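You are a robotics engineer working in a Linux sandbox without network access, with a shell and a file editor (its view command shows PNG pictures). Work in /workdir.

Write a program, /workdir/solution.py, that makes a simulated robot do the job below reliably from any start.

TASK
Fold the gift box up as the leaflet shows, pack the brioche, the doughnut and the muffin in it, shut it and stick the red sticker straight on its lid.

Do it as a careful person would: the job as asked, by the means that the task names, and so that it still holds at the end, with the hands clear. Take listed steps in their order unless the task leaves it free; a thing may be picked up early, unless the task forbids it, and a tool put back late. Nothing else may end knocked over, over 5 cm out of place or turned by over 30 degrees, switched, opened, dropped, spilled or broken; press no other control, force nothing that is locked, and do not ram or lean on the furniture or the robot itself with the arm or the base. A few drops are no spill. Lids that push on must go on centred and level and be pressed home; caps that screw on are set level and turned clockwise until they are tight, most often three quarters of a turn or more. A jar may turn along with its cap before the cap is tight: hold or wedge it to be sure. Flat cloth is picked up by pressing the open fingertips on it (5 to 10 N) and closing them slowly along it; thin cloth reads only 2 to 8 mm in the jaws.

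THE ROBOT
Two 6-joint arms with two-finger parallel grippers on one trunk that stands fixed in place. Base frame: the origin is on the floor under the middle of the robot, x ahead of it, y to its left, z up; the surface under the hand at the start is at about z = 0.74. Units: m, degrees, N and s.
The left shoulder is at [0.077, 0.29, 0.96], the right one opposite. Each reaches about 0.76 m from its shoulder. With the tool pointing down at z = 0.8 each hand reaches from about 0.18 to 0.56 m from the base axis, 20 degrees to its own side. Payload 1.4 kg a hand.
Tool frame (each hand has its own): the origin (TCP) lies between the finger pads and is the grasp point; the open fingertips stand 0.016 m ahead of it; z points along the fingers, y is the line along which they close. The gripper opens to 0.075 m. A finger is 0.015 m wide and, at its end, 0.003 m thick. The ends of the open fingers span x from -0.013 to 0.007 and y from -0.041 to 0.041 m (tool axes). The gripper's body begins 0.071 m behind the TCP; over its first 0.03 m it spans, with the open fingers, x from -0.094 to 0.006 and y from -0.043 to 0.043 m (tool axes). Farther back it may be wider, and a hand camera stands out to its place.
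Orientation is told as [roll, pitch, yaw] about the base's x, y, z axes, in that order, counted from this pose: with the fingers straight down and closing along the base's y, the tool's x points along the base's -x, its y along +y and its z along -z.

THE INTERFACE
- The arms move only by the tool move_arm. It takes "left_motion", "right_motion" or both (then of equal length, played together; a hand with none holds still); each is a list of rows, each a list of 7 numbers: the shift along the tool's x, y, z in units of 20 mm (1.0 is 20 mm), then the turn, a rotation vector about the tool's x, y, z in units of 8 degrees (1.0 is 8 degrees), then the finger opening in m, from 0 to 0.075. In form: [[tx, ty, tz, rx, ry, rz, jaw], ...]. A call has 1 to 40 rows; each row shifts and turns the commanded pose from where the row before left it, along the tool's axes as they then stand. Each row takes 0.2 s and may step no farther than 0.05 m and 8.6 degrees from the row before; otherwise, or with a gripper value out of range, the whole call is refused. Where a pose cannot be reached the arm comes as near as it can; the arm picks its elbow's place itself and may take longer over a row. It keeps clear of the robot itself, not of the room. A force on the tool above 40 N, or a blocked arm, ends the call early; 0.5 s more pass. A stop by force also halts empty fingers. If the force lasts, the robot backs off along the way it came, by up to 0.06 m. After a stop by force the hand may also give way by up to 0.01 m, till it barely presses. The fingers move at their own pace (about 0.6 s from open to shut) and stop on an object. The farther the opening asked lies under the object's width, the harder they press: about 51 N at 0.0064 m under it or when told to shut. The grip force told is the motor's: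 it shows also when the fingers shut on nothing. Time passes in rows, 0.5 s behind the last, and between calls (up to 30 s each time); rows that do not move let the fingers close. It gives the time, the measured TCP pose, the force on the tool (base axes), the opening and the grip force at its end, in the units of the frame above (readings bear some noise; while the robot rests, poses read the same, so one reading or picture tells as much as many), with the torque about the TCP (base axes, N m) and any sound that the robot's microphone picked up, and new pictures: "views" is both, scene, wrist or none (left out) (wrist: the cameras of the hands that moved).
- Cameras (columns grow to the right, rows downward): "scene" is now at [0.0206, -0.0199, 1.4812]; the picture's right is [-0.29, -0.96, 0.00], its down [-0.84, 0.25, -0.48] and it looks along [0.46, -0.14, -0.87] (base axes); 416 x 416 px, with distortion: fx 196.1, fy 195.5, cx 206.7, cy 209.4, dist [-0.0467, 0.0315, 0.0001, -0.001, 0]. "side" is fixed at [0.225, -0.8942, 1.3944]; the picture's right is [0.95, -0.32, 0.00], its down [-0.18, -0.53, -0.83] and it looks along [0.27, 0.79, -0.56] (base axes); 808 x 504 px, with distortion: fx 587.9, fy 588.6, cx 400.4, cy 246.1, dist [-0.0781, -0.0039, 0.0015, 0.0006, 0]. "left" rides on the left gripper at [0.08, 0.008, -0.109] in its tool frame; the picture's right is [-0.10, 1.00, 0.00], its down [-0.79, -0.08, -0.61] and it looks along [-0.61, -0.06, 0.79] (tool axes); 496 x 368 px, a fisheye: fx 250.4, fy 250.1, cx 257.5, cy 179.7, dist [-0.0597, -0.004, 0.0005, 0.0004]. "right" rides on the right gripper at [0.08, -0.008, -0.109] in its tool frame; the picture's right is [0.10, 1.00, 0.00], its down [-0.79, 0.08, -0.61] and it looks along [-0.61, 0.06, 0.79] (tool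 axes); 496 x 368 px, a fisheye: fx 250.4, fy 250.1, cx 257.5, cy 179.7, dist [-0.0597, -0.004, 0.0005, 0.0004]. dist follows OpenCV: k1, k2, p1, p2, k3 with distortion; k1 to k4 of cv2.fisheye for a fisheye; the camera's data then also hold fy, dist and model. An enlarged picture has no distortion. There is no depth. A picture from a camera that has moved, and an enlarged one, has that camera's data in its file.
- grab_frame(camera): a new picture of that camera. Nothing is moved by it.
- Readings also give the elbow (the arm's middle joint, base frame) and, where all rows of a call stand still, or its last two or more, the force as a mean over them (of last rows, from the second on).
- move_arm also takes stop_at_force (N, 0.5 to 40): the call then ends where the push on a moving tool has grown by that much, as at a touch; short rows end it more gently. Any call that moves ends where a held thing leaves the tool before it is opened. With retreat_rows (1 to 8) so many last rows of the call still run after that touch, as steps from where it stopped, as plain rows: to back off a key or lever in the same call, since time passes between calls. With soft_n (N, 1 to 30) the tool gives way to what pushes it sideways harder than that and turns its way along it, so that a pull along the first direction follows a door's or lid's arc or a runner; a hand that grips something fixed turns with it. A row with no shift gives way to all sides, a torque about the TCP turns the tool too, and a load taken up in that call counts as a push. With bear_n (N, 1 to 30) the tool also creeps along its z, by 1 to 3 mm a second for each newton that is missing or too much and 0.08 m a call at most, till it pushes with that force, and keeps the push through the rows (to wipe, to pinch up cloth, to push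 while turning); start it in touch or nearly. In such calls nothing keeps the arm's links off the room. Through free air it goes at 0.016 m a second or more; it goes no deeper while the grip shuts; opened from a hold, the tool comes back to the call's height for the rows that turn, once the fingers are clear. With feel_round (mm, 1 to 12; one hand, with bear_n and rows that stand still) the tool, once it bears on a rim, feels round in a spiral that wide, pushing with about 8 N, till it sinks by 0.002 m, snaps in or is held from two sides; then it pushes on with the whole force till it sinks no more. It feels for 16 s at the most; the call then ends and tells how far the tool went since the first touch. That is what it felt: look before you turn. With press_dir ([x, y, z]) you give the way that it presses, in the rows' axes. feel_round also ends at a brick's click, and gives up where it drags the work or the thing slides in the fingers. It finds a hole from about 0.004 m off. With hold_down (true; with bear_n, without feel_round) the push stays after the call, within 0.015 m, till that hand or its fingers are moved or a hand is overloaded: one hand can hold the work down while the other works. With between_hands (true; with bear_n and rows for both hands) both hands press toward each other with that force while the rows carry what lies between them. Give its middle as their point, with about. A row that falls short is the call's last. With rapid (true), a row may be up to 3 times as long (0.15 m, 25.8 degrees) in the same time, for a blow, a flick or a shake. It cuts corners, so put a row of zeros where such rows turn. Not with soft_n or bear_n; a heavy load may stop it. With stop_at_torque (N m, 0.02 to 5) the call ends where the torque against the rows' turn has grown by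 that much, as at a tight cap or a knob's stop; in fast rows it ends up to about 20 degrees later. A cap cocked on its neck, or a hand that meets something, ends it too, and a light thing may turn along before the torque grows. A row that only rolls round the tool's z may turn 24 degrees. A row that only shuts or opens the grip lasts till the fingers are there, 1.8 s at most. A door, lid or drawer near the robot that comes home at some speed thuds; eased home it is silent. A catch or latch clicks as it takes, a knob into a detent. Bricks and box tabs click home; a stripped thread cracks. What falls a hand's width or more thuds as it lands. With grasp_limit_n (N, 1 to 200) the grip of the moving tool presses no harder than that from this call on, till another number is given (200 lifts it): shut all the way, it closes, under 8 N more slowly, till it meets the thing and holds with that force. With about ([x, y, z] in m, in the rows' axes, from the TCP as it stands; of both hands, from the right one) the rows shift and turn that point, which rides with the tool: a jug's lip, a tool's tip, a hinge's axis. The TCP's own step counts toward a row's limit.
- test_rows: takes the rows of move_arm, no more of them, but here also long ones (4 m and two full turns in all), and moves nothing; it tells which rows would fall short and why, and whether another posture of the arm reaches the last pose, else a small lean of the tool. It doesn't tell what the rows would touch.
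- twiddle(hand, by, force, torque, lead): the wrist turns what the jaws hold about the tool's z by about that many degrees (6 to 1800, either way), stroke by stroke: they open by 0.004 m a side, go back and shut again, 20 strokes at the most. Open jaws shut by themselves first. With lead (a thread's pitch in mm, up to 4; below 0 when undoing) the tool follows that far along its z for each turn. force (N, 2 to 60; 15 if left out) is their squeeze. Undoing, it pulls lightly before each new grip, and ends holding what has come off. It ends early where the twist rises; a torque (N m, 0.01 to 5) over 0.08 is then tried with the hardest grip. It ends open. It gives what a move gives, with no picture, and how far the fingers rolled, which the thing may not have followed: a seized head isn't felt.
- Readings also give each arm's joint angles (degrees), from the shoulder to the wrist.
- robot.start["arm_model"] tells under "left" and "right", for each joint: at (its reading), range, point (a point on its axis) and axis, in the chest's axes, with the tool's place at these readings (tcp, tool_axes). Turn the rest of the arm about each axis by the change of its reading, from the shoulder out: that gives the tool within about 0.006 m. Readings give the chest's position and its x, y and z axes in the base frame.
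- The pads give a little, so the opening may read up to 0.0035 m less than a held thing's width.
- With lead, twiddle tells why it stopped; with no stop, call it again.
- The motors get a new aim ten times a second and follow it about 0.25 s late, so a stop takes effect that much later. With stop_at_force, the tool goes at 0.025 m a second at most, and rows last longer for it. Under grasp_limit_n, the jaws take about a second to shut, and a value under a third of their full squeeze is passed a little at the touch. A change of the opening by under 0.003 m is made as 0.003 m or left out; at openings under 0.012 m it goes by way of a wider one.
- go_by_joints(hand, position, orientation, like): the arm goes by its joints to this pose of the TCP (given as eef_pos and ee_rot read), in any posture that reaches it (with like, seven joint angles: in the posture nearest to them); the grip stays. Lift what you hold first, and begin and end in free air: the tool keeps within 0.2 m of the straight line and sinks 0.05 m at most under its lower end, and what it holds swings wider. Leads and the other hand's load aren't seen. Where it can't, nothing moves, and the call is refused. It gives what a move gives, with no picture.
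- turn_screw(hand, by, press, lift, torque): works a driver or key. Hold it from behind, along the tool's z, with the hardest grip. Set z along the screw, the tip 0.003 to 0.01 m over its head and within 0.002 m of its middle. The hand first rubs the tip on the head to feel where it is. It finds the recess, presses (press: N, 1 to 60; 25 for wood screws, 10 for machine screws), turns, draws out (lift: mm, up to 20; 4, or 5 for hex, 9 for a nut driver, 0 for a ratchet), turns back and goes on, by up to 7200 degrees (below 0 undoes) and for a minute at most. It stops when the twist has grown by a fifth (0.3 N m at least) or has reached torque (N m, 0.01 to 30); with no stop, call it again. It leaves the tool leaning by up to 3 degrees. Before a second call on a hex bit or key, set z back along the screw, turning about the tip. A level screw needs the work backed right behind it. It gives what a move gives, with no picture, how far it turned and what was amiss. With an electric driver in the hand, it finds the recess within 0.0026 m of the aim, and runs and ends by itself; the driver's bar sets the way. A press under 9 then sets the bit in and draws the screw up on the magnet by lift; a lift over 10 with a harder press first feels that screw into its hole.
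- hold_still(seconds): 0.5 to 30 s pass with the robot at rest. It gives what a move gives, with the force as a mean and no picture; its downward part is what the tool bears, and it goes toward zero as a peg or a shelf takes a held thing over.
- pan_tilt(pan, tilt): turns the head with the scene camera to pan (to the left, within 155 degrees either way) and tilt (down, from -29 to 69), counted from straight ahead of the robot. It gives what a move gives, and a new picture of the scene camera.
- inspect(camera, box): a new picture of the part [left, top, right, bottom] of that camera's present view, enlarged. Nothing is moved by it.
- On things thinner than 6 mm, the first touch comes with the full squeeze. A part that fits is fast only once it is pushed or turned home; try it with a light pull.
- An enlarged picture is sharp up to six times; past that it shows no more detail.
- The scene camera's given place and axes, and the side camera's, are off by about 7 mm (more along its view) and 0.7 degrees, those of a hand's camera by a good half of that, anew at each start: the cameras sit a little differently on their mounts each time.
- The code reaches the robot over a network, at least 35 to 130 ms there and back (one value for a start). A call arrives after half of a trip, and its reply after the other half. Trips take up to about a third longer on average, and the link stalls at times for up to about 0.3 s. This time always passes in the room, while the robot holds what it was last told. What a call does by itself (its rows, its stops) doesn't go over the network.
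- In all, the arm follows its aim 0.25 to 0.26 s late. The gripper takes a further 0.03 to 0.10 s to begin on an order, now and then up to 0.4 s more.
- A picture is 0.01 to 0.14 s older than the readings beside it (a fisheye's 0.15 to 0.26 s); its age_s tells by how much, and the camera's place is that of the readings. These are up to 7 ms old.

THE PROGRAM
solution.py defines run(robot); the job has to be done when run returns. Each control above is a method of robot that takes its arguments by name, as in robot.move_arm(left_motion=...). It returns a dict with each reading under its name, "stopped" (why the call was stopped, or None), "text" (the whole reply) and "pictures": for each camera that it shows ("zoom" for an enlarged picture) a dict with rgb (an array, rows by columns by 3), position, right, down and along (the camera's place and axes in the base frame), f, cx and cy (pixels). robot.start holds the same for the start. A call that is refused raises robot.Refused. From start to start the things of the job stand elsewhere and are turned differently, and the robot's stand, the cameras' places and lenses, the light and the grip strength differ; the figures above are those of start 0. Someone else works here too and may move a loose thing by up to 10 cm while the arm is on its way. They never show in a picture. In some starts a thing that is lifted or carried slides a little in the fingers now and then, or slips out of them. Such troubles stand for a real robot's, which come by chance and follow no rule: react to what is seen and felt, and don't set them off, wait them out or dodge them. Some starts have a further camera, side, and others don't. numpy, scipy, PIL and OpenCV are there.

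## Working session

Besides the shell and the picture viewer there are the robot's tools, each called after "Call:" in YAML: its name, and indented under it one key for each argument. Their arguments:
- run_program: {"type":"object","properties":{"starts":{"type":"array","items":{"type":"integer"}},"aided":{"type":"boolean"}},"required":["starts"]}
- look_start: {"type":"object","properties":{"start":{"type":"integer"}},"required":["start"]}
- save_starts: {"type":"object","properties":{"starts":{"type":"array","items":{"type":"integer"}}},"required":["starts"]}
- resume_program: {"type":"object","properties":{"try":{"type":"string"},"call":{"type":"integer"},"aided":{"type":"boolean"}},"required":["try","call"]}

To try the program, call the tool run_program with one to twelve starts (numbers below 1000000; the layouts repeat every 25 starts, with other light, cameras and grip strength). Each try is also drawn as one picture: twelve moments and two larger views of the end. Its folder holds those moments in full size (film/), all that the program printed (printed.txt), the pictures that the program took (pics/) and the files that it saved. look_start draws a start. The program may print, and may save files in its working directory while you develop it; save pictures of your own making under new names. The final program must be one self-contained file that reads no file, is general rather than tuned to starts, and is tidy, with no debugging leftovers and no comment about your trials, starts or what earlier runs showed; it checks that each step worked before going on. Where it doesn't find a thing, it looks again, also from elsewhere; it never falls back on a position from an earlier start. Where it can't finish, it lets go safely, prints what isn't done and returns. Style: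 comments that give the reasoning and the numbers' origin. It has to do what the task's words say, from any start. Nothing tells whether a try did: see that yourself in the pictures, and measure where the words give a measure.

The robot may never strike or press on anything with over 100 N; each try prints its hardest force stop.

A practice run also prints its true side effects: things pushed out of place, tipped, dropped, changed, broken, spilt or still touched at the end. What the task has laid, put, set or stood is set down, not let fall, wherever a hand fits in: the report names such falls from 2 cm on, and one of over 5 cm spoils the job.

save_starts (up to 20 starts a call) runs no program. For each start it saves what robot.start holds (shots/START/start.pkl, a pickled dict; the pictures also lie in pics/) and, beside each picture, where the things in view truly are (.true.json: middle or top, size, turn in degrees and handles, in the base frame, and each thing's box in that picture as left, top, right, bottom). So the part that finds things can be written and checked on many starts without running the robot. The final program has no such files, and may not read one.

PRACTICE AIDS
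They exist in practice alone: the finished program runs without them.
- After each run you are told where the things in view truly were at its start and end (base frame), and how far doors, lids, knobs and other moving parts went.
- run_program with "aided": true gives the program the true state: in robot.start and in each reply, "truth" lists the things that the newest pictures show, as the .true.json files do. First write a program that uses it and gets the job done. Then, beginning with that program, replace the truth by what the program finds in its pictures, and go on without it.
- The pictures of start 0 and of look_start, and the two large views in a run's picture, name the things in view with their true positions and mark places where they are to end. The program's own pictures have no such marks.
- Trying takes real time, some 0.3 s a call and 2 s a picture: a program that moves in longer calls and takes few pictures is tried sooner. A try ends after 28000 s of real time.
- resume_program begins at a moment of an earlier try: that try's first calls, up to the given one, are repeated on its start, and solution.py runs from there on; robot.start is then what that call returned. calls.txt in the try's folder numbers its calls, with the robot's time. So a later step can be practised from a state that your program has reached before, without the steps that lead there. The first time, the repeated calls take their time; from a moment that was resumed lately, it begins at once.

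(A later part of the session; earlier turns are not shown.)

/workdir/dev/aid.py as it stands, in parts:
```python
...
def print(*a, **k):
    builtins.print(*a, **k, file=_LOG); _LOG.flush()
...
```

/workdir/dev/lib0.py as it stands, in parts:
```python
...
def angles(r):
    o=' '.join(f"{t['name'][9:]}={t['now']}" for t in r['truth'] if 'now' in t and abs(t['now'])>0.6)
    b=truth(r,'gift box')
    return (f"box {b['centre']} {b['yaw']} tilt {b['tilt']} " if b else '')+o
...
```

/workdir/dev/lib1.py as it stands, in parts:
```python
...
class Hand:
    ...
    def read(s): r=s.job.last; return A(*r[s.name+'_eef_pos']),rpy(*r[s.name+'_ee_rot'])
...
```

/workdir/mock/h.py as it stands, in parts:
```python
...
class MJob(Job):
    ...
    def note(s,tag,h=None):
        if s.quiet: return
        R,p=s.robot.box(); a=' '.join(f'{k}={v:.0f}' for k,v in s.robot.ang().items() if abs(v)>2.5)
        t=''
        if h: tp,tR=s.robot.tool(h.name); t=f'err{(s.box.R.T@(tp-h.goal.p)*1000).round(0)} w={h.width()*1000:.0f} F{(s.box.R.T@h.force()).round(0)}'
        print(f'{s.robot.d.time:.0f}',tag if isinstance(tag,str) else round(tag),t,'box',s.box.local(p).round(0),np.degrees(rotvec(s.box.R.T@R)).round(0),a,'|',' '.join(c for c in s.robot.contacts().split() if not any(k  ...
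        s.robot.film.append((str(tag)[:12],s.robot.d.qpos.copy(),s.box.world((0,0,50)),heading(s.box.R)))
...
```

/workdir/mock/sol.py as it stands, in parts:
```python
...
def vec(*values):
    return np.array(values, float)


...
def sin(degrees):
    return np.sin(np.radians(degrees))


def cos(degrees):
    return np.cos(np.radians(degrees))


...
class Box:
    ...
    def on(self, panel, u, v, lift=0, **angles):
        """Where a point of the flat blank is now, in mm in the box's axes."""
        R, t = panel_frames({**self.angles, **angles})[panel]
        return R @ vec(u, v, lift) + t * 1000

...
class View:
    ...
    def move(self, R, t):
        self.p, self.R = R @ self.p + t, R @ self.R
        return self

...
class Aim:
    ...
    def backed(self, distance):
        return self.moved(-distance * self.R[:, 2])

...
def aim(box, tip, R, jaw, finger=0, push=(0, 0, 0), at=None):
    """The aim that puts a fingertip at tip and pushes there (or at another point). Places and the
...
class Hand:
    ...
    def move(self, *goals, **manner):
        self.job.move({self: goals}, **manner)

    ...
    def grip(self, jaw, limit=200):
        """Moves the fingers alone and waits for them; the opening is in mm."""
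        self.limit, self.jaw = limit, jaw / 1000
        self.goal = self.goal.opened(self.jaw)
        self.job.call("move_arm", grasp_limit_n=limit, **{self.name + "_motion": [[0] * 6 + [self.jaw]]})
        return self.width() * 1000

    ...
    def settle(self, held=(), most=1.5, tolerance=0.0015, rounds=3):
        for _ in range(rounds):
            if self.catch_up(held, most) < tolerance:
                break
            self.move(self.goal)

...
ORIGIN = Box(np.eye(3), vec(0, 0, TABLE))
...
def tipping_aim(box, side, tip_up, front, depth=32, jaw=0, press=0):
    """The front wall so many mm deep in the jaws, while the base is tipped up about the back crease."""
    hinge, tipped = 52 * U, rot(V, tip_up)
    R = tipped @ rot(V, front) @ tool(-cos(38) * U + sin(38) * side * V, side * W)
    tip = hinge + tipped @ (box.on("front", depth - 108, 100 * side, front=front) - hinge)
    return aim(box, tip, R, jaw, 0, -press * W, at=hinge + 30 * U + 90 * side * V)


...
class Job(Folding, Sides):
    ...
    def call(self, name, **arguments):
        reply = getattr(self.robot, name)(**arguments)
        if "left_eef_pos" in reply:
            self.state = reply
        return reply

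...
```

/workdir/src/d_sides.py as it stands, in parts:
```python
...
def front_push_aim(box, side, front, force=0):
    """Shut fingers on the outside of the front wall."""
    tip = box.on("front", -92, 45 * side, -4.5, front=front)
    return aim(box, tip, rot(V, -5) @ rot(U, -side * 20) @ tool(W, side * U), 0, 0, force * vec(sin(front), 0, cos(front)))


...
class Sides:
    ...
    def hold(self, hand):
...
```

```bash
cd /workdir && cat src/d_fold.py src/d_sides.py
```

```text
# ---------------------------------------------------------------- the moves, as aims in the box's axes

def pinch_aim(box, side, roll, press):
    """One fingertip presses on the base while the other pad carries the front wall's edge up."""
    now = box.angles["front"]
    inner = 70 - 56.2 * cos(now)
    # The edge keeps its place on the pad, since the pad's friction is far above the wall's slope.
    angle = roll + np.degrees(np.arcsin(min(0.95, sin(now) + inner / 56.2 * sin(roll))))
    jaw = inner * cos(roll) + 56.2 * cos(angle - roll)
    R = tool(sin(roll) * U + cos(roll) * W, side * U)
    return aim(box, (inner - 52, 35 * side, 1.5), R, jaw, side, -press * W)


def tipping_aim(box, side, tip_up, front, depth=32, jaw=0, press=0):
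    """The front wall so many mm deep in the jaws, while the base is tipped up about the back crease."""
    hinge, tipped = 52 * U, rot(V, tip_up)
    R = tipped @ rot(V, front) @ tool(-cos(38) * U + sin(38) * side * V, side * W)
    tip = hinge + tipped @ (box.on("front", depth - 108, 100 * side, front=front) - hinge)
    return aim(box, tip, R, jaw, 0, -press * W, at=hinge + 30 * U + 90 * side * V)


def pin_aim(box, side, u, force):
    """Shut fingers press the side of the blank on the table, leaning out of the front wall's way."""
    return aim(box, (u, 98 * side, 1.5), tool(W + 0.5 * side * V, -side * U), 0, 0, -force * W)


class Folding:
    def approach(self, hand, goal, *hinges, back=0.03):
        """Travels to just short of the goal, checks there where the hand truly is, and goes on."""
        hand.travel(goal.backed(back))
        self.look(hand, *hinges)

    def press(self, hand, goal):
        self.approach(hand, goal, back=0.025)
        hand.move(goal.backed(0.006))
        hand.settle()
        hand.move(goal.backed(0), goal, step=0.01)
        self.note("pressed", hand)

    def station(self, aims, outline):
        return find_station(self.box, aims, outline[::7], self.obstacles(), self.edge)

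    def carry(self, hand, target, lift=0.004):
        """Takes the box, which the hand holds, to another place."""
        box, held = self.box, hand.goal
        if np.allclose(target.p, box.p) and np.allclose(target.R, box.R):
            return
        places = [(box.p, box.R)] + between(box.p, box.R, target.p, target.R, 0.02, 5)
        hand.move(*[held.carried(box, Box(R, p + lift * W)) for p, R in places], held.carried(box, target))
        hand.settle([W])
        self.box = Box(target.R, target.p, box.angles)
        print("carried to", target.p * 1000, heading(target.R))

    def lift_front(self, hand):
        box, side = self.box, hand.side
        flat = box.angles["front"] < 4
        closed = pinch_aim(box, side, 0, 0)
        start = closed.moved(-0.0025 * box.R[:, 0]).opened(0.075)
        self.approach(hand, start)
        hand.move(start.backed(0.008))
        hand.settle()
        self.look(hand)
        tips = box.local(start.p) - 16 * W
        hand.move(aim(box, tips, box.R.T @ start.R, 75, 0, -24 * W, at=tips + (15 if flat else 33) * U), step=0.01)
        hand.grip(0, 9)
        self.note("shut", hand)
        hand.move(*[pinch_aim(box, side, roll, 22).opened(0) for roll in np.linspace(0, 22 if flat else 26, 7)[1:]], step=0.01)
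        self.note("rolled", hand)
        if not flat:
            self.call("hold_still", seconds=2)
        hand.jaw = min(0.075, hand.width() + 0.003)
        hand.move(hand.goal.moved(0.005 * W).opened(hand.jaw), start.moved(0.05 * W + 0.005 * box.R[:, 0]))

    def slide(self, target):
        """Drags the flat blank towards a place under a fingertip of each hand, by 50 degrees at most."""
        box, room = self.box, Room(self.obstacles())
        swing = np.clip(wrap(heading(target.R) - heading(box.R)), -50, 50)
        places = [(box.p, box.R)] + between(box.p, box.R, target.p, rot(W, swing) @ box.R, 0.012, 4)
        p, R = (np.array(column) for column in zip(*places))

        def presses(side, spot, lean):
            tips = p + R @ vec(*spot, 1.5) / 1000
            axes = tool(W + lean * unit(vec(0.06, 0.3 * side, TABLE) - tips.mean(0)), rot(W, 20 * side) @ V)
            # The soft arm has to be told of the table's friction, or it would stay 20 mm behind.
            pushes = [-6 * W] + [-6 * W + 4 * unit(b - a + 1e-9) for a, b in zip(tips, tips[1:])]
            lever = axes @ fingertip(0, 0)
            path = [Aim(tip - lever, axes, 0, np.r_[push, np.cross(lever, push)]) for tip, push in zip(tips, pushes)]
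            return path, min(15, ease(side, joints(side, tips - lever, axes), 0, room).min()) - 8 * lean

        def merit(pair):
            (left, left_ease), (right, right_ease) = pair
            apart = min(a.p[1] - b.p[1] for a, b in zip(left, right))
            return min(left_ease, right_ease, (apart - 0.19) * 300) + 10 * np.linalg.norm(left[0].p - right[0].p)

        # A big panel would spread the push to its corners, where the table's friction has more lever.
        spots = [(u, k * v) for u, v in ((-78, 135), (78, 135), (0, 145), (0, 203), (165, 128)) for k in (1, -1)]
        options = [[presses(side, spot, lean) for spot in spots for lean in (0.15, 0.4, 0.7)] for side in self.hands]
        best = max(((left, right) for left in options[0] for right in options[1]), key=merit)
        paths = {hand: path for hand, (path, _) in zip(self.hands.values(), best)}
        print("spots", [box.local(path[0].p) for path in paths.values()], merit(best))
        for hand, path in paths.items():
            self.approach(hand, path[0], back=0.015)
            hand.move(path[0].backed(0.008))
            hand.settle()
        self.move({hand: [path[0].backed(0), *path] for hand, path in paths.items()}, step=0.015)
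        self.box = Box(R[-1], p[-1], box.angles)
        for hand in paths:
            self.note("slid", hand)
        self.move({hand: [path[-1].moved(0.04 * W)] for hand, path in paths.items()}, step=0.015)

    def raise_walls(self):
        def aims(side):
            return [(side, pinch_aim(ORIGIN, side, 22, 0)), (side, tipping_aim(ORIGIN, side, 0, 66, jaw=62).backed(0.03)),
                    (side, tipping_aim(ORIGIN, side, 78, 26)), (side, tipping_aim(ORIGIN, side, 55, 0, 74, 75)),
                    (-side, pin_aim(ORIGIN, -side, 84, 0))]

        outline = (ORIGIN.surface() - ORIGIN.p) * 1000
        for _ in range(5):
            (target, cost), side = min(((self.station(aims(side), outline), side) for side in (1, -1)), key=lambda x: x[0][1])
            print("station", side, target.p * 1000, heading(target.R), cost)
            if np.allclose(target.p, self.box.p):
                break
            self.slide(target)
            self.survey()
        hand = self.hands[side]
        self.park(self.hands[-side])
        for _ in range(8):
            if self.box.angles["front"] > 26:
                break
            self.lift_front(hand)
            self.note("rest")
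            self.survey()
        self.park(hand)
        return hand

    def fold_back(self, hand):
        box, side, other = self.box, hand.side, self.hands[-hand.side]
        at = lambda *args, **more: tipping_aim(box, side, *args, **more)
        self.press(other, pin_aim(box, -side, 84, 12))
        start = at(0, 66, jaw=62).moved(box.R @ vec(-0.004, 0, -0.002))
        self.approach(hand, start)
        hand.move(start)
        hand.settle()
        self.note("open", hand)
        hand.move(at(0, 66), step=0.002, grip=15)
        hand.grip(0)
        self.note("grasped", hand)
        hand.move(at(12, 66), at(28, 57), at(45, 46), at(62, 36), at(78, 26), step=0.015)
        hand.settle(most=3)
        self.call("hold_still", seconds=3)
        self.note("first", hand)
        self.snap()
        hand.lag = np.zeros(6)
        hand.move(at(60, 30), at(42, 33))
        hand.grip(75)
        self.note("open", hand)
        hand.move(at(55, 0, 74, 75), step=0.015)
        hand.settle()
        self.note("deep", hand)
        self.snap()
        hand.grip(0, 15)
        self.note("shut", hand)
        hand.move(at(70, 0, 74), grip=200)
        self.note("70", hand)
        other.move(other.goal.backed(0.03), step=0.015)
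        self.box = Box(box.R @ rot(V, 70), box.world(52 * U - 52 * rot(V, 70) @ U), {"back": 70})
        self.park(other)
        self.box = box
        hand.move(at(88, 0, 74))
        lying = Box(rot(V, 90), vec(0.052, 0, 0.052), {"back": 90})
        aims = [(side, tipping_aim(ORIGIN, side, k, 0, 74)) for k in (88, 153)]
        self.carry(hand, self.station(aims, lying.surface() * 1000)[0])
        self.note("carried", hand)
        box = self.box
        hand.move(at(95, 0, 74, press=6), at(120, 0, 74, press=6), at(140, 0, 74, press=8), at(151, 0, 74, press=9))
        self.note("147", hand)
        hand.settle([W], 5, 0.004, 1)
        self.call("hold_still", seconds=6)
        self.note("held", hand)
        self.snap()
        hand.lag = np.zeros(6)
        hand.move(at(120, 0, 74, press=4), at(90, 0, 74, press=1))
        self.note("90", hand)
        hand.grip(60)
        self.note("open", hand)
        self.snap()
        hand.move(at(88, 15, 32, 60), step=0.015)
        hand.grip(0)
        self.note("shallow", hand)
        aims = [(side, tipping_aim(ORIGIN, side, k, 88 - k)) for k in (88, 0)]
        self.carry(hand, self.station(aims, lying.surface() * 1000)[0])
        box = self.box
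        hand.move(at(60, 30), at(30, 60), at(0, 88, press=3), step=0.02)
        hand.settle([W])
        box.angles.update(front=88, back=70)
        self.note("down", hand)


def leaning(side, outward, forward=0):
    """Tool axes with the jaws along the box's u and the camera inward; the hand leans out to its
    side, and toward the lid, by so many degrees."""
    return rot(V, forward) @ rot(U, -side * outward) @ tool(W, -side * U)


def hold_aim(box, side, front, jaw=0, press=0):
    """The upright front wall in the jaws, 30 mm deep, on the hand's own side."""
    R = rot(V, front - 90) @ rot(U, -side * 25) @ tool(W, side * U)
    return aim(box, box.on("front", -78, 55 * side, front=front), R, jaw, 0, -press * W)


def front_push_aim(box, side, front, force=0):
    """Shut fingers on the outside of the front wall."""
    tip = box.on("front", -92, 45 * side, -4.5, front=front)
    return aim(box, tip, rot(V, -5) @ rot(U, -side * 20) @ tool(W, side * U), 0, 0, force * vec(sin(front), 0, cos(front)))


def ear_aim(box, side, wall, angle, off=5, force=0):
    """Shut fingers on the outside of an ear, 34 mm from its crease. At the back ear the hand leans
    out round the lid's wing, and then away from the lid."""
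    name, end = f"{wall}_ear{SIDE_NAME[side]}", 1 if wall == "back" else -1
    height = np.interp(angle, (60, 145), (30, 20))
    tip, onward = (box.on(name, end * (52 + height), 147.5 * side, lift, **{name: angle}) for lift in (-off, 1 - off))
    if wall == "back":
        R = leaning(side, np.interp(angle, (40, 110), (38, 20)), np.interp(angle, (10, 100), (0, -23)))
    else:
        R = leaning(side, 22, np.interp(angle, (60, 145), (-12, 4)))
    return aim(box, tip, R, 0, 0, force * (onward - tip))


def flap_aim(box, side, v, z, lean, jaw=0, push=(0, 0, 0)):
    """The outer fingertip at a place beside the box, with the jaws across the side wall."""
    R = rot(U, -side * lean) @ rot(V, -22) @ tool(W, V)
    return aim(box, (-10, v * side, z), R, jaw, side, vec(*push) * (1, side, 1))


class Sides:
    def set_front(self, hand):
        """Folds the front wall over as far as it goes, so that it springs back to upright."""
        box, side, other = self.box, hand.side, self.hands[-hand.side]
        self.press(other, aim(box, (18, -88 * side, 1.5), leaning(-side, 25, -8), 0, 0, -15 * W))
        hand.grip(40)
        hand.move(hand.goal.backed(0.055))
        box.angles["front"] = 55
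        start = front_push_aim(box, side, 60).moved(-0.028 * box.R[:, 0])
        hand.travel(start.backed(0.04))
        self.look(hand, "front", "back")
        hand.move(start, *[front_push_aim(box, side, k, k / 30) for k in (85, 100, 115, 130, 140, 148)], step=0.012)
        hand.settle()
        self.call("hold_still", seconds=5)
        self.note("over", hand)
        hand.lag = np.zeros(6)
        hand.move(*[front_push_aim(box, side, k) for k in (130, 110, 90)], start.moved(0.008 * box.R[:, 0]), start.backed(0.04), step=0.015)
        box.angles["front"] = 85
        self.note("front set", hand)
        self.hold(hand)
        other.move(other.goal.backed(0.06))

    def hold(self, hand):
        box, side = self.box, hand.side
        self.approach(hand, hold_aim(box, side, 87, 40), "front", back=0.045)
        hand.move(hold_aim(box, side, 87, 40))
        hand.settle()
        hand.grip(0)
        box.angles["front"] = 87
        self.note("holding", hand)

    def fold_ear(self, hand, wall):
        box, side = self.box, hand.side
        name = f"{wall}_ear{SIDE_NAME[side]}"
        start = ear_aim(box, side, wall, 0, 16)
        self.approach(hand, start, "back", back=0.04)
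        start = ear_aim(box, side, wall, 0, 16)
        hand.move(start)
        hand.settle()
        goals = []
        for angle in np.linspace(10, 150, 11):
            # The push on the back ear first draws its wall upright and in the end leans it back.
            box.angles["back"] = np.interp(angle, (100, 150), (90, 80)) if wall == "back" else box.angles["back"]
            goals.append(ear_aim(box, side, wall, angle, force=0.5 + angle / 120))
        hand.move(*goals, step=0.012)
        hand.settle()
        self.call("hold_still", seconds=4)
        self.note(name, hand)
        hand.lag = np.zeros(6)
        hand.move(*[ear_aim(box, side, wall, angle) for angle in (130, 110, 90, 70)], step=0.015)
        hand.move(hand.goal.backed(0.05))
        box.angles[name] = 88
        self.note("rest", hand)

    def roll_side(self, hand):
        box, side, holder = self.box, hand.side, self.hands[-hand.side]
        at = lambda *args, **more: flap_aim(box, side, *args, **more)
        held, pivot, R = holder.goal, box.world((0, -116 * side, 0)), rot(box.R[:, 0], 7 * side)
        self.approach(hand, at(255, 16, 50), back=0.02)
        holder.move(held.carried(box, Box(R @ box.R, pivot + R @ (box.p - pivot))))
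        holder.settle([W], 3)
        hand.move(at(255, 14, 50))
        hand.settle()
        self.note("rolled", holder)
        hand.move(at(200, 14, 50), step=0.015)
        holder.lag = np.zeros(6)
        holder.move(held.pushing(-12 * W))
        self.note("under", hand)
        hand.move(at(180, 34, 50), at(174, 38, 50, 48), at(151, 42, 52, 48), step=0.008)
        self.note("up", hand)
        hand.move(at(120, 42, 52, 48, (0, -2, 0)), step=0.008)
        self.note("in", hand)
        self.side()
        hand.move(*[at(119, 42, lean, 40 + lean / 6, (0, -1.5, -1)) for lean in (38, 25, 12, 0)], degrees=4)
        hand.settle()
        self.note("over", hand)
        self.side()
        hand.move(at(118, 32, 0, 34), at(117, 24, 0, 22), at(117, 18, 0, 12), step=0.004)
        self.note("low", hand)
        hand.grip(0)
        self.note("squeezed", hand)
        hand.grip(30)
        hand.move(hand.goal.moved(0.07 * W))
        self.note("rest", hand)
        box.angles.update({name + SIDE_NAME[side]: 90 for name in ("outer", "top", "inner", "front_ear", "back_ear")})

    def build_side(self, hand):
        side, holder = hand.side, self.hands[-hand.side]
        upright = Box(ORIGIN.R, ORIGIN.p, {**self.box.angles, "back": 85})
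        aims = [(side, ear_aim(upright, side, wall, angle)) for wall in ("back", "front") for angle in (0, 80, 150)]
        aims += [(side, flap_aim(upright, side, *place)) for place in ((265, 25, 50), (120, 42, 50), (117, 18, 0))]
        aims += [(-side, hold_aim(upright, -side, 87))]
        self.park(hand)
        target, cost = self.station(aims, (upright.surface() - ORIGIN.p) * 1000)
        print("station", cost)
        self.carry(holder, target)
        holder.move(holder.goal.pushing(-12 * W))
        self.survey()
        for wall in ("back", "front"):
            self.fold_ear(hand, wall)
        self.check("ears")
        self.roll_side(hand)
```

```bash
cd /workdir && cat dev/aid.py dev/e18.py dev/e19.py dev/mk.sh dev/lg.sh; cat mock/h.py mock/t1.py mock/t2.py mock/t3.py
```

```text
# ================================================================ development aids
import builtins, pickle, traceback
np.set_printoptions(precision=1, suppress=True, linewidth=200)
_LOG = open('log.txt', 'w')
def print(*a, **k):
    builtins.print(*a, **k, file=_LOG); _LOG.flush()
TRUE = {'front': 'front wall', 'back': 'back wall', 'lid': 'lid', 'tuck': 'tuck flap'}
for _s in ('left', 'right'):
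    for _k, _n in dict(front_ear='front ear', back_ear='back ear', inner='inner wall', outer='outer wall', top='wall top', wing='lid wing').items():
        TRUE[f'{_k}_{_s}'] = f'{_s} {_n}'
def brief(angles, least=2.5):
    return ' '.join(f"{k.replace('_left','L').replace('_right','R').replace('front_ear','fe').replace('back_ear','be')}={v:.0f}" for k, v in angles.items() if abs(v) > least)
class Aided(Job):
    def __init__(self, robot):
        self.true, self.things, self.count, self.rec = {}, {}, 0, []
        super().__init__(robot); self.absorb(robot.start)
        if 'side' in robot.start.get('pictures', {}): self.side_camera = robot.start['pictures']['side']
    def absorb(self, reply):
        for t in reply.get('truth', []): self.things[t['name']] = t
        self.true = {k: self.things['gift box ' + n]['now'] for k, n in TRUE.items() if 'gift box ' + n in self.things}
    def call(self, name, **k):
        r = super().call(name, **k); self.absorb(r); self.count += 1
        if r.get('stopped') or 'out of reach' in r['text'] or 'sound' in r['text'].lower():
            print('   !!', [l[:150] for l in r['text'].split('\n') if not l.startswith(('left_', 'right_', 'chest', 'head', 'clock', 'left joints', 'right joints', 'stops so far', 'truth'))][:3])
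        return r
    def true_box(self):
        t = self.things['gift box']
        return Box(rot(W, t['yaw'] + 90), vec(*t['centre'][:2], TABLE), self.true)
    def survey(self, *a, **k):
        if self.box is not None: self.snap()
        self.box = self.true_box()
    @property
    def edge(self): return self.__dict__.setdefault('_edge', self.things['brioche']['centre'][0] - .095)
    def obstacles(self):
        t = self.things['red sticker']; Y = rot(W, t['yaw'] + 90)
        g = self.__dict__.setdefault('_g', np.mgrid[-.035:.11:.015, -.06:.061:.015, 0:.076:.025].reshape(3, -1).T @ Y.T + vec(*t['centre'][:2], TABLE))
        P = [vec(*self.things[n]['centre']) + vec(x, y, z) for n in ('brioche', 'doughnut', 'muffin') if n in self.things for x, y in ((.024, 0), (-.024, 0), (0, .024), (0, -.024)) for z in (-.01, .018)]
        return np.vstack([g, P, [(self.edge + .46 + z * .55, y, TABLE + z) for y in np.arange(-.4, .4, .015) for z in np.arange(0, .25, .02)]])
    def note(self, tag, h=None):
        t = self.things.get('gift box'); s = ''
        if h: s = f'err{(self.box.R.T @ (h.pose()[0] - h.goal.p) * 1000).round(0)} w={h.width() * 1000:.1f} F{(self.box.R.T @ h.force()).round(0)}'
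        if t: s += f" box{self.box.local(vec(*t['centre'])).round(0)} {wrap(t['yaw'] + 90 - heading(self.box.R)):.0f} t{t['tilt']:.0f}"
        print(f"#{self.count} {self.state['clock']:.0f}", tag if isinstance(tag, str) else round(tag), s, brief(self.true)); self.check(None)
    def keep(self, kind, view, **k):
        self.rec.append(dict(kind=kind, count=self.count, data=view.data, p=view.p, R=view.R, balls=self.balls(), box=(self.box.R, self.box.p, dict(self.box.angles)), true=dict(self.true), tbox=self.things.get('gift box'), **k))
        pickle.dump(self.rec, open('rec.pkl', 'wb'))
    def debug_look(self, hand, view, box, twist, after, share):
        self.keep(hand.name, view, tcp=hand.pose()[0])
        if share < .55 or np.abs(twist[:3]).max() > .006: print(f'   look {hand.name} share {share:.2f} d', -twist[:3] * 1000, -np.degrees(twist[3:]), 'sd', np.sqrt(np.diag(after)[:3]) * 1000, brief({k: box.angles[k] - self.true.get(k, 0) for k in HINGES}, 3))
    def snap(self, half=0.27):
        if not hasattr(self, 'wide'): self.wide = View(self.call('pan_tilt', pan=0, tilt=64)['pictures']['scene'])
        P = self.box.world((50, 0, 30)); c, r = self.wide.project(P); d = half * self.wide.focal[0] / np.linalg.norm(P - self.wide.p)
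        self.keep('scene', View(self.call('inspect', camera='scene', box=[int(c - d), int(r - d), int(c + d), int(r + d)])['pictures']['zoom']))
    def side(self, half=0.25):
        v = View(self.side_camera); P = self.box.world((20, 0, 50)); c, r = v.project(P); d = half * v.focal[0] / np.linalg.norm(P - v.p)
        self.call('inspect', camera='side', box=[int(max(0, c - d)), int(max(0, r - .62 * d)), int(min(807, c + d)), int(min(503, r + .62 * d))])
    def check(self, tag=''):
        d = {k: v for k, v in self.__dict__.items() if k not in ('robot', 'hands', 'rec', 'box', 'wide')}
        d['state'] = {k: v for k, v in self.state.items() if k != 'pictures'}
        pack = lambda v: ('@' + type(v).__name__, v.__dict__) if isinstance(v, (Aim, Box, View)) else v
        d['box'], d['wide'] = pack(self.box), pack(self.__dict__.get('wide'))
        hands = {s: {k: pack(v) for k, v in h.__dict__.items() if k != 'job'} for s, h in self.hands.items()}
        pickle.dump((d, hands), open(f'ck_{self.count}.pkl', 'wb')); tag is None or print('CHECKPOINT', self.count, tag)
    def restore(self, run, count):
        def unpack(v):
            if isinstance(v, tuple) and len(v) == 2 and isinstance(v[0], str) and v[0][0] == '@':
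                o = object.__new__(globals()[v[0][1:]]); o.__dict__.update(v[1]); return o
            return v
        d, hands = pickle.load(open(f'/workdir/runs/{run}/ck_{count}.pkl', 'rb'))
        self.__dict__.update({k: unpack(v) for k, v in d.items() if v is not None})
        for s, h in hands.items(): self.hands[s].__dict__.update({k: unpack(v) for k, v in h.items()})
    def start_up(self):
        self.survey()
        for s, h in self.hands.items():
            self.park(self.hands[-s])
            h.travel(aim(self.box, (-10, 15 * s, 95), self.box.R.T @ tool(W - .2 * U, V), 75)); self.calibrate(h); self.look(h)
def run(robot):
    j = Aided(robot)
    try: experiment(j, j.hands[1], j.hands[-1])
    except Exception: print(traceback.format_exc()[-450:]); j.note('X')
def experiment(j, L, R):
    j.start_up()
    h = j.raise_walls(); j.check('ladder')
    j.fold_back(h); j.side(); j.snap(); j.note('end'); j.check('back')
def experiment(j, L, R):
    j.restore('028_start18', 172); j.survey()
    j.set_front(L); j.snap(); j.check('front')
    j.build_side(R); j.side(); j.snap(); j.note('end')
#!/bin/bash
cd /workdir; cat src/[a-z]_*.py dev/aid.py "$@" > solution.py; python3 -m py_compile solution.py
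#!/bin/bash
cd /workdir; d=$(ls -d runs/* | tail -${1:-1} | head -1); echo $d; cut -c1-${2:-200} $d/log.txt
"""harness: builds the solution module and replaces perception by the stand-in's truth"""
import sys,glob,pickle,time,importlib,os
sys.path.insert(0,'/workdir/mock'); os.environ['OMP_NUM_THREADS']='1'
open('/workdir/mock/sol.py','w').write(''.join(open(f).read() for f in sorted(glob.glob('/workdir/src/[a-z]_*.py'))))
from sol import *
import sol
from sim import Sim,sheet
np.set_printoptions(precision=1,suppress=True,linewidth=200)
def long_(n):
    for a,b in(('fear','front_ear'),('bear','back_ear')): n=n.replace(a,b)
    return n[:-1]+{'L':'_left','R':'_right'}[n[-1]] if n[-1] in'LR' else n
class MJob(Job):
    quiet=False; noise=1.0; shots=[]; view=dict(az=-100,el=20,dist=.5)
    def survey(s,*hinges,**k):
        R,p=s.robot.box(); g=s.robot.rng
        s.box=Box(rot(W,heading(R)),vec(p[0],p[1],TABLE),{long_(k):v+g.normal(0,s.noise) for k,v in s.robot.ang().items()})
        s.tilt=np.degrees(np.arccos(min(1,R[2,2])))
    def look(s,h,*hinges,**k):
        g=s.robot.rng; R,p=s.robot.box(); tp,tR=s.robot.tool(h.name); E=s.box.R@R.T
        tp,tR=s.box.p+E@(tp-p)+g.normal(0,.001*s.noise,3),turn(g.normal(0,.006*s.noise,3))@E@tR; hp,hR=h.pose()
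        H=h.error_map(h.q()); h.doubt[6:,6:]+=np.diag(np.r_[[.004]*3,[.01]*3]**2)
        K=h.doubt@H.T@np.linalg.inv(H@h.doubt@H.T+np.diag(np.r_[[.0005]*3,[.003]*3]**2))
        h.error=h.error+K@np.r_[tp-hp,rotvec(tR@hR.T)]; h.doubt=h.doubt-K@H@h.doubt
        a={long_(k):v for k,v in s.robot.ang().items()}
        for n in hinges: s.box.angles[n]=a[n]+g.normal(0,s.noise)
    def note(s,tag,h=None):
        if s.quiet: return
        R,p=s.robot.box(); a=' '.join(f'{k}={v:.0f}' for k,v in s.robot.ang().items() if abs(v)>2.5)
        t=''
        if h: tp,tR=s.robot.tool(h.name); t=f'err{(s.box.R.T@(tp-h.goal.p)*1000).round(0)} w={h.width()*1000:.0f} F{(s.box.R.T@h.force()).round(0)}'
        print(f'{s.robot.d.time:.0f}',tag if isinstance(tag,str) else round(tag),t,'box',s.box.local(p).round(0),np.degrees(rotvec(s.box.R.T@R)).round(0),a,'|',' '.join(c for c in s.robot.contacts().split() if not any(k in c for k in s.skip))[:s.nc])
        s.robot.film.append((str(tag)[:12],s.robot.d.qpos.copy(),s.box.world((0,0,50)),heading(s.box.R)))
    edge=property(lambda s:s.robot.edge)
    def obstacles(s):
        c,yaw=s.robot.feeder; g=np.mgrid[-.06:.061:.015,-.06:.061:.015,0:.076:.025].reshape(3,-1).T@rot(W,yaw).T+vec(*c,TABLE)
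        P=[s.robot.d.body(n).xpos+vec(x,y,z) for n in('brioche','doughnut','muffin') for x,y in((.024,0),(-.024,0),(0,.024),(0,-.024)) for z in(-.01,.018)]
        return np.vstack([g,P,[(s.edge+.46+z*.55,y,TABLE+z) for y in np.arange(-.4,.4,.015) for z in np.arange(0,.25,.02)]])
    nc=90; skip=('pad',)
    def snap(s): pass
    def side(s): pass
    def check(s,tag): save(s,tag,False)
def new(n=21,seed=0,**k):
    j=MJob(Sim(n,seed,**k)); j.survey(); return j
def save(j,name,clear=True):
    if clear: j.robot.film=[]
    pickle.dump(j,open(f'/workdir/mock/{name}.pkl','wb'))
def load(name): return pickle.load(open(f'/workdir/mock/{name}.pkl','rb'))
def film(j,n=12,az=-100,el=20,dist=.5,cols=4,pick=None,off=(0,0,0)):
    F=j.robot.film; idx=pick or np.unique(np.linspace(0,len(F)-1,n).round().astype(int))
    sheet([j.robot.draw(az+F[i][3],el,dist,F[i][2]+rot(W,F[i][3])@vec(*off),(320,240),F[i][1],F[i][0]) for i in idx],cols)
from h import *
j=new(18,box=(.37,-.09,26)); L,R=j.hands[1],j.hands[-1]; j.robot.set(front=72,back=75); j.survey(); j.park(R)
j.approach(L,tipping_aim(j.box,1,0,75,jaw=40),back=.05); L.move(tipping_aim(j.box,1,0,75,jaw=40)); L.grip(0); L.move(tipping_aim(j.box,1,0,88,press=3)); L.settle([W]); j.note('held',L); j.survey(); save(j,'s2')
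from h import *
import traceback
j=load('s2'); L,R=j.hands[1],j.hands[-1]; j.nc=70; j.skip=('pad','table')
try:
    j.contacts=j.robot.contacts(); j.set_front(L); j.check('s3'); j.build_side(R); j.check('s4')
except Trouble as e: print(traceback.format_exc()[-400:]); j.note('X')
film(j,12,az=-160,el=25)
from h import *
import traceback
j=load('ears'); L,R=j.hands[1],j.hands[-1]; j.nc=70; j.skip=('pad','table'); j.robot.film=[]
try: j.roll_side(R); j.check('s4')
except Trouble as e: print(traceback.format_exc()[-400:]); j.note('X')
film(j,8,az=-175,el=10)
```

View /workdir/start0/pics/000_side.png

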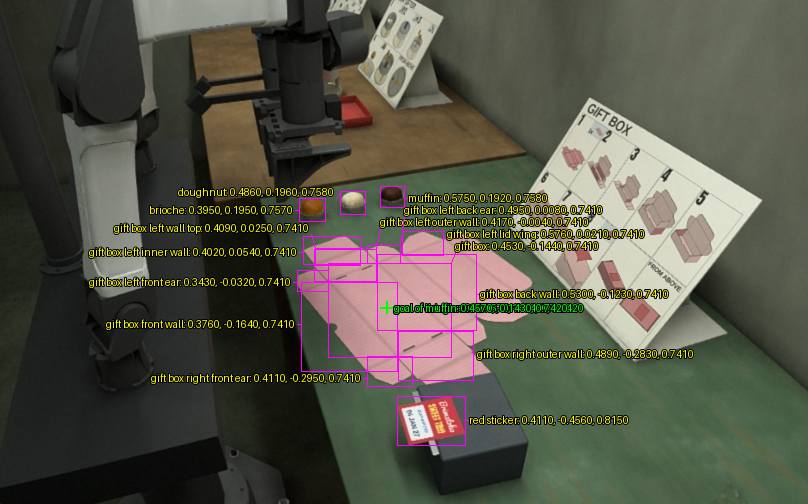

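Call:
resume_program:
  try: "028_start18"
  call: 172
  aided: true

```text
start 18: the program ran to its end; ended at 327 s after 30 calls; force stops 1, the hardest at 40 N; side effects: none; picture: runs/029_start18/film.png
truly, at the start (base frame, m): gift box middle [0.347, -0.084, 0.741], turned -59.0 degrees; brioche middle [0.295, 0.195, 0.757]; gift box inside top [0.35, -0.082, 0.742], turned -59.0 degrees; doughnut middle [0.386, 0.196, 0.758]; muffin middle [0.475, 0.192, 0.758]; red sticker middle [0.473, -0.453, 0.815], turned -110.0 degrees; gift box left back ear middle [0.343, 0.073, 0.741], turned to 0.0 degrees (shut 90.0, open 0.0); gift box left inner wall middle [0.241, 0.09, 0.741], turned to 0.0 degrees (shut 90.0, open 0.0); gift box left wall top middle [0.256, 0.065, 0.741], turned to 0.0 degrees (shut 90.0, open 0.0); cocoa bun packet middle [0.355, -0.74, 0.819], turned -90.0 degrees; gift box left outer wall middle [0.272, 0.039, 0.741], turned to 0.0 degrees (shut 90.0, open 0.0); gift box left lid wing middle [0.417, 0.108, 0.741], turned to 0.0 degrees (shut 90.0, open 0.0); label feeder middle [0.518, -0.469, 0.777], turned -110.0 degrees; sugared bun packet middle [0.445, -0.74, 0.819], turned -85.0 degrees; gift box left front ear middle [0.209, -0.009, 0.741], turned to -0.0 degrees (shut 90.0, open 0.0); gift box back wall middle [0.415, -0.043, 0.741], turned to -0.0 degrees (shut 90.0, open 0.0)
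truly, at the end (base frame, m): gift box middle [0.364, -0.173, 0.741], turned -61.0 degrees; brioche middle [0.295, 0.195, 0.757]; gift box inside top [0.368, -0.171, 0.742], turned -61.0 degrees; doughnut middle [0.386, 0.196, 0.758]; muffin middle [0.475, 0.192, 0.758]; red sticker middle [0.473, -0.453, 0.815], turned -110.0 degrees; gift box left outer wall middle [0.295, -0.047, 0.741], turned to -0.0 degrees (shut 90.0, open 0.0); gift box left wall top middle [0.281, -0.02, 0.741], turned to 1.0 degrees (shut 90.0, open 0.0); gift box left back ear middle [0.353, -0.025, 0.766], turned to 0.1 degrees (shut 90.0, open 0.0); gift box left inner wall middle [0.267, 0.006, 0.742], turned to 0.2 degrees (shut 90.0, open 0.0); gift box left front ear middle [0.236, -0.089, 0.758], turned to 1.0 degrees (shut 90.0, open 0.0); gift box left lid wing middle [0.381, -0.018, 0.843], turned to 1.3 degrees (shut 90.0, open 0.0); gift box back wall middle [0.418, -0.144, 0.767], turned to 69.9 degrees (shut 90.0, open 0.0); gift box front wall middle [0.3, -0.209, 0.758], turned to 38.7 degrees (shut 90.0, open 0.0); gift box lid middle [0.442, -0.131, 0.841], turned to 0.2 degrees (shut 90.0, open 0.0); gift box right front ear middle [0.366, -0.327, 0.758], turned to 1.0 degrees (shut 90.0, open 0.0)
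truly, parts that move: gift box left back ear turns from 90 (shut) to 0 (open) degrees: 0 at the start, -4.6 to 1.4 on the way, 0.1 at the end; gift box left inner wall turns from 90 (shut) to 0 (open) degrees: 0 at the start, -0.2 to 0.2 on the way, 0.2 at the end; gift box left wall top turns from 90 (shut) to 0 (open) degrees: 0 at the start, -0.4 to 1 on the way, 1 at the end; gift box left outer wall turns from 90 (shut) to 0 (open) degrees: 0 at the start, -2.9 to 2.1 on the way, -0 at the end; gift box left lid wing turns from 90 (shut) to 0 (open) degrees: 0 at the start, 0 to 1.4 on the way, 1.3 at the end; gift box left front ear turns from 90 (shut) to 0 (open) degrees: -0 at the start, -2 to 2.5 on the way, 1 at the end; gift box back wall turns from 90 (shut) to 0 (open) degrees: -0 at the start, -0 to 144.6 on the way, 69.9 at the end; gift box right front ear turns from 90 (shut) to 0 (open) degrees: -0 at the start, -0 to 1 on the way, 1 at the end
```

```bash
cd /workdir; dev/lg.sh; cat runs/029_start18/calls.txt | tail -32 | cut -c1-150
```

```text
runs/029_start18
#180 287 pressed err[-0. -4.  3.] w=0.0 F[-0. -1. 19.] box[1. 1. 2.] 0 t1 front=89 back=70
#189 305 over err[ 1. -1. -0.] w=0.0 F[ 0. -0.  0.] box[3. 2. 1.] -1 t0 front=40 back=70
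#190 308 front set err[ 1. -2. -0.] w=0.0 F[-0. -3. -1.] box[3. 2. 1.] -1 t0 front=40 back=70
#195 313 holding err[ 0. -1. -0.] w=0.0 F[ 0. -1.  0.] box[3. 2. 1.] -1 t0 front=39 back=70
CHECKPOINT 197 front
station 6.061194431969524
carried to [ 360. -140.  740.] -7.499999999999999
   !! ['stopped in row 2 (left hand): the force on the tool passed its limit at 40 N (the readings are from after the stop); the commanded pose is now the mea']
^^^^^^^^^^^
  File "solution.py", line 555, in move
    self.job.move({self: goals}, **manner)
    ~~~~~~~~~~~~~^^^^^^^^^^^^^^^^^^^^^^^^^
  File "solution.py", line 1068, in move
    raise Trouble(f"an arm stopped: {reply['stopped'] or 'out of reach'}")
<run_path>.Trouble: an arm stopped: stopped in row 2 (left hand): the force on the tool passed its limit at 40 N (the readings are from after the stop); the commanded pose is now the measured one

#202 327 X  box[  8. -32.   1.] 36 t0 front=39 back=70
171 276.9 s inspect
172 277.1 s inspect
173 277.2 s inspect
174 282.1 s move_arm
175 282.2 s grab_frame
176 283.1 s move_arm
177 283.9 s move_arm
178 284.7 s move_arm
179 285.5 s move_arm
180 287.3 s move_arm
181 288.5 s move_arm
182 289.5 s move_arm
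183 292.8 s move_arm
184 293.0 s grab_frame
185 297.3 s move_arm
186 298.1 s move_arm
187 299.0 s move_arm
188 299.8 s move_arm
189 305.4 s hold_still
190 307.8 s move_arm
191 310.2 s move_arm
192 310.3 s grab_frame
193 311.4 s move_arm
194 312.2 s move_arm
195 313.4 s move_arm
196 314.8 s move_arm
197 314.9 s inspect
198 319.5 s move_arm
199 323.4 s move_arm
200 324.4 s move_arm
201 325.4 s move_arm
202 326.6 s move_arm
```

View /workdir/runs/029_start18/film.png

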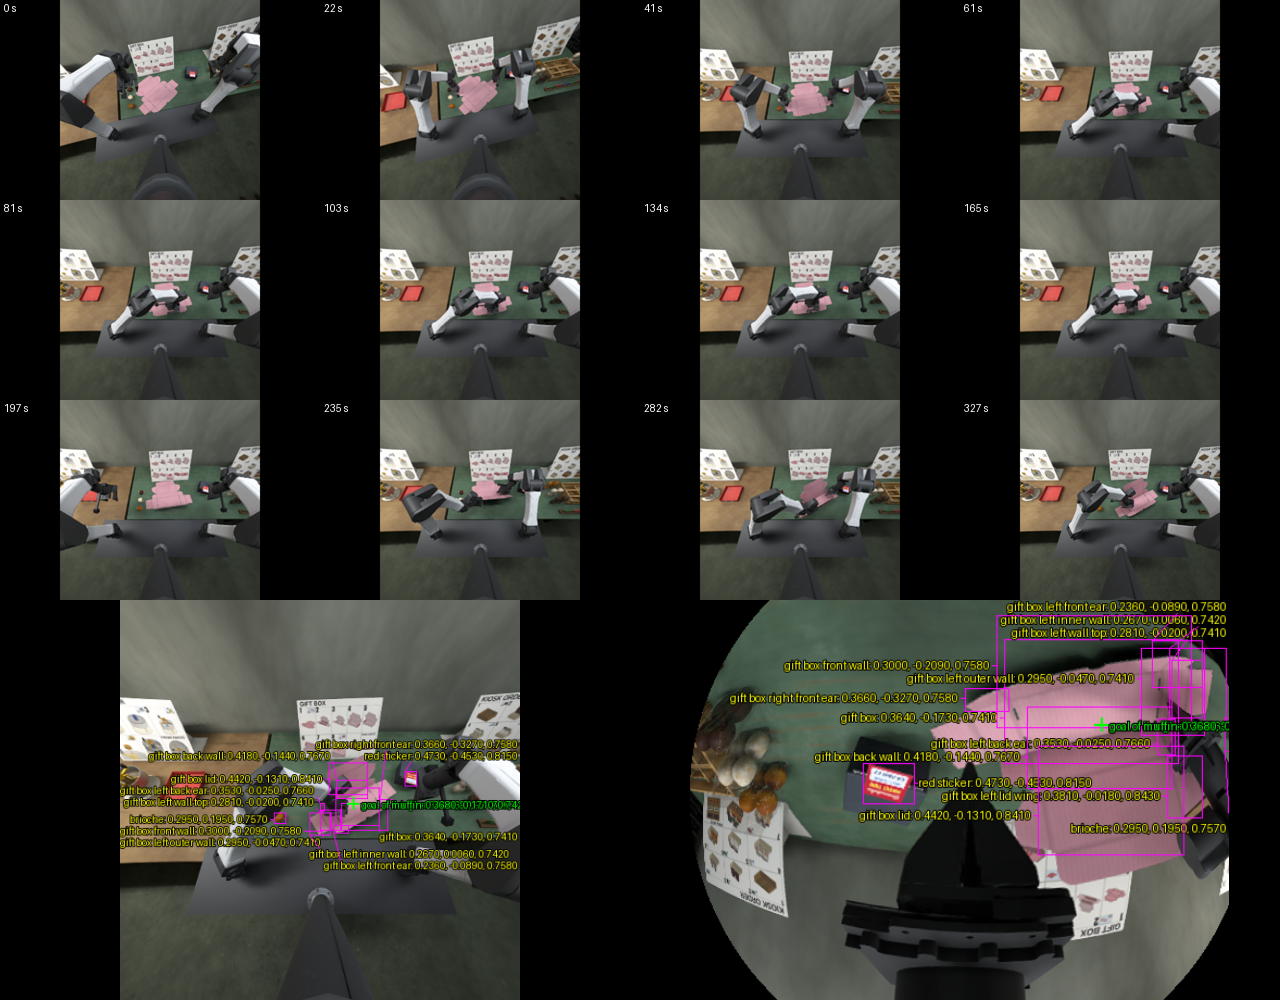

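```bash
cd /workdir && python3 - <<'E'
import re
s=open('src/d_sides.py').read()
a=s.index('def front_push_aim'); b=s.index('def ear_aim')
s=s[:a]+'''def front_push_aim(box, side, front, force=0):
    """The outer finger of the open hand on the outside of the front wall, 38 mm from its crease."""
    R = tipping_aim(ORIGIN, side, 0, 88).R
    tip = box.on("front", -90, 96 * side, -1, front=front)
    return aim(box, tip, R, 36, -side, force * vec(sin(front), 0, cos(front)))


'''+s[b:]
a=s.index('        hand.grip(40)\n'); b=s.index('        self.hold(hand)\n')
s=s[:a]+'''        hand.move(front_push_aim(box, side, 88, 2), step=0.004)
        hand.move(*[front_push_aim(box, side, k, k / 30) for k in (100, 115, 130, 140, 148)], step=0.012)
        hand.settle()
        self.call("hold_still", seconds=5)
        self.note("over", hand)
        hand.lag = np.zeros(6)
        hand.move(*[front_push_aim(box, side, k) for k in (130, 110, 90, 70)], step=0.015)
        hand.move(hand.goal.backed(0.04))
        box.angles["front"] = 85
        self.note("front set", hand)
'''+s[b:]
s=s.replace('height = np.interp(angle, (60, 145), (30, 20))','height = np.interp(angle, (40, 130), (30, 15))')
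s=s.replace('''        hand.grip(0)
        box.angles["front"] = 87
''','''        if hand.grip(0) < 0.2:
            print("empty?")
        box.angles["front"] = 87
''')
open('src/d_sides.py','w').write(s)
E
cd mock && time python3 t2.py 2>&1 | tail -40
```

```text
16 pressed err[-6. -2.  3.] w=-2 F[ 1. -1. 19.] box [-5.  0. -0.] [ 0.  0. -0.] front=89 back=70 | base|Rfm0:17
29 over err[ 1. 11. -9.] w=36 F[-1.  2. -3.] box [17.  2. -0.] [  0.   0. -10.] front=88 back=68 | base|Rfm0:18 front|Lfm1:2
31 front set err[-0. -4. -1.] w=36 F[-0. -5. -2.] box [18.  2. -0.] [  0.   0. -10.] front=69 back=68 | base|Rfm0:17 front|Lfm1:2
36 holding err[31. 16. -3.] w=1 F[-2.  5.  1.] box [18.  2. -0.] [  0.   0. -10.] front=87 back=68 | base|Rfm0:19
station 5.0523563087311505
carried to [350. -95. 740.] 7.499999999999999
61 back_ear_right err[-4.  2.  2.] w=-2 F[-4. -0.  3.] box [-5.  6. -0.] [-0. -0.  1.] front=89 back=66 bearR=138 | front|Lfp1:47 front|Lfm0:26 base|Rfm0:16 front|Lfm2:3 bearR|Rfp0:2 bea
63 rest err[-7.  4. -3.] w=-2 F[-1.  2. -4.] box [-4.  8. -0.] [-0. -0.  1.] front=89 back=68 bearR=82 | bearR|Rfp0:3 bearR|Rfm0:0
75 front_ear_right err[-3.  9. -0.] w=-2 F[-1. -2. -1.] box [-20.  13.  -0.] [ 0.  0. -0.] front=92 back=68 fearR=130 bearR=82 | fearR|Rfp0:5 fearR|Rfm0:3
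78 rest err[-4.  8. -6.] w=-2 F[-0.  2. -4.] box [-19.  14.  -0.] [-0.  0. -0.] front=92 back=68 fearR=78 bearR=82 | fearR|Rfm0:2
85 rolled err[20. 27. -4.] w=1 F[ 2. -3.  1.] box [ 3. -2. 31.] [-10.   4.  -1.] front=84 back=68 topL=5 innerL=3 fearR=78 bearR=82 | front|Lfm2:43 front|Lfp0:4 bearL|outerL:3 front|Lfm1:1
88 under err[-20.  15.   2.] w=-2 F[ 2. -5. -3.] box [-9. 12. -0.] [ 0. -0. -0.] front=89 back=68 topL=4 innerL=3 fearR=78 bearR=82 outerR=16 topR=10 innerR=10 | fearR|outerR:8 bearL|outerL:3 innerR|Rfp3:1 innerR|Rfp2:1
91 up err[-20.  13.   1.] w=48 F[ 4. -6. -3.] box [-8. 13. -0.] [-0. -0. -0.] front=89 back=68 topL=4 innerL=3 fearR=88 bearR=85 outerR=80 topR=20 innerR=12 | fearR|outerR:16 innerR|Rfp0:3 innerR|Rfp2:1 bearR|outerR:0
92 in err[-22.  15.   5.] w=48 F[ 3. -8. -1.] box [-9. 13. -0.] [-0. -0.  0.] front=89 back=68 topL=4 innerL=3 fearR=90 bearR=93 outerR=91 topR=27 innerR=20 | fearR|outerR:2 innerR|Rfp0:1 bearR|topR:1 bearR|outerR:0
98 over err[-19.  17.  -1.] w=40 F[-5. -2.  4.] box [-9. 16. -0.] [-0. -0.  1.] front=89 back=68 topL=4 innerL=3 fearR=89 bearR=91 outerR=89 topR=51 innerR=71 | bearR|innerR:10 bearR|topR:7 fearR|outerR:3 innerR|Rfp0:1
100 low err[-16.  15.  10.] w=13 F[-4.  1. 16.] box [-9. 16. -0.] [ 0. -0.  1.] front=89 back=68 topL=4 innerL=3 fearR=89 bearR=89 outerR=89 topR=44 innerR=123 | bearR|topR:113 bearR|innerR:85 fearR|innerR:11 bearR|outerR:5 fearR|ou
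Traceback (most recent call last):
  File "/workdir/mock/t2.py", line 5, in <module>
    j.contacts=j.robot.contacts(); j.set_front(L); j.check('s3'); j.build_side(R); j.check('s4')
                                                                  ~~~~~~~~~~~~^^^
  File "/workdir/mock/sol.py", line 1025, in build_side
    self.roll_side(hand)
    ~~~~~~~~~~~~~~^^^^^^
  File "/workdir/mock/sol.py", line 1003, in roll_side
    hand.grip(0)
    ~~~~~~~~~^^^
  File "/workdir/mock/sol.py", line 566, in grip
    self.job.call("move_arm", grasp_limit_n=limit, **{self.name + "_motion": [[0] * 6 + [self.jaw]]})
    ~~~~~~~~~~~~~^^^^^^^^^^^^^^^^^^^^^^^^^^^^^^^^^^^^^^^^^^^^^^^^^^^^^^^^^^^^^^^^^^^^^^^^^^^^^^^^^^^^
  File "/workdir/mock/sol.py", line 1037, in call
    reply = getattr(self.robot, name)(**arguments)
  File "/workdir/mock/sim.py", line 150, in move_arm
    s.run(T,q1)
    ~~~~~^^^^^^
  File "/workdir/mock/sim.py", line 100, in run
    if q1 and h in q1: s.qc[h]=q0[h]+(q1[h]-q0[h])*(i+1)/n
                                     ~~~~~~~~~~~~~~~~~~~^~
TypeError: ufunc 'divide' not supported for the input types, and the inputs could not be safely coerced to any supported types according to the casting rule ''safe''
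real	0m24.048s
user	0m23.531s
sys	0m0.236s
```

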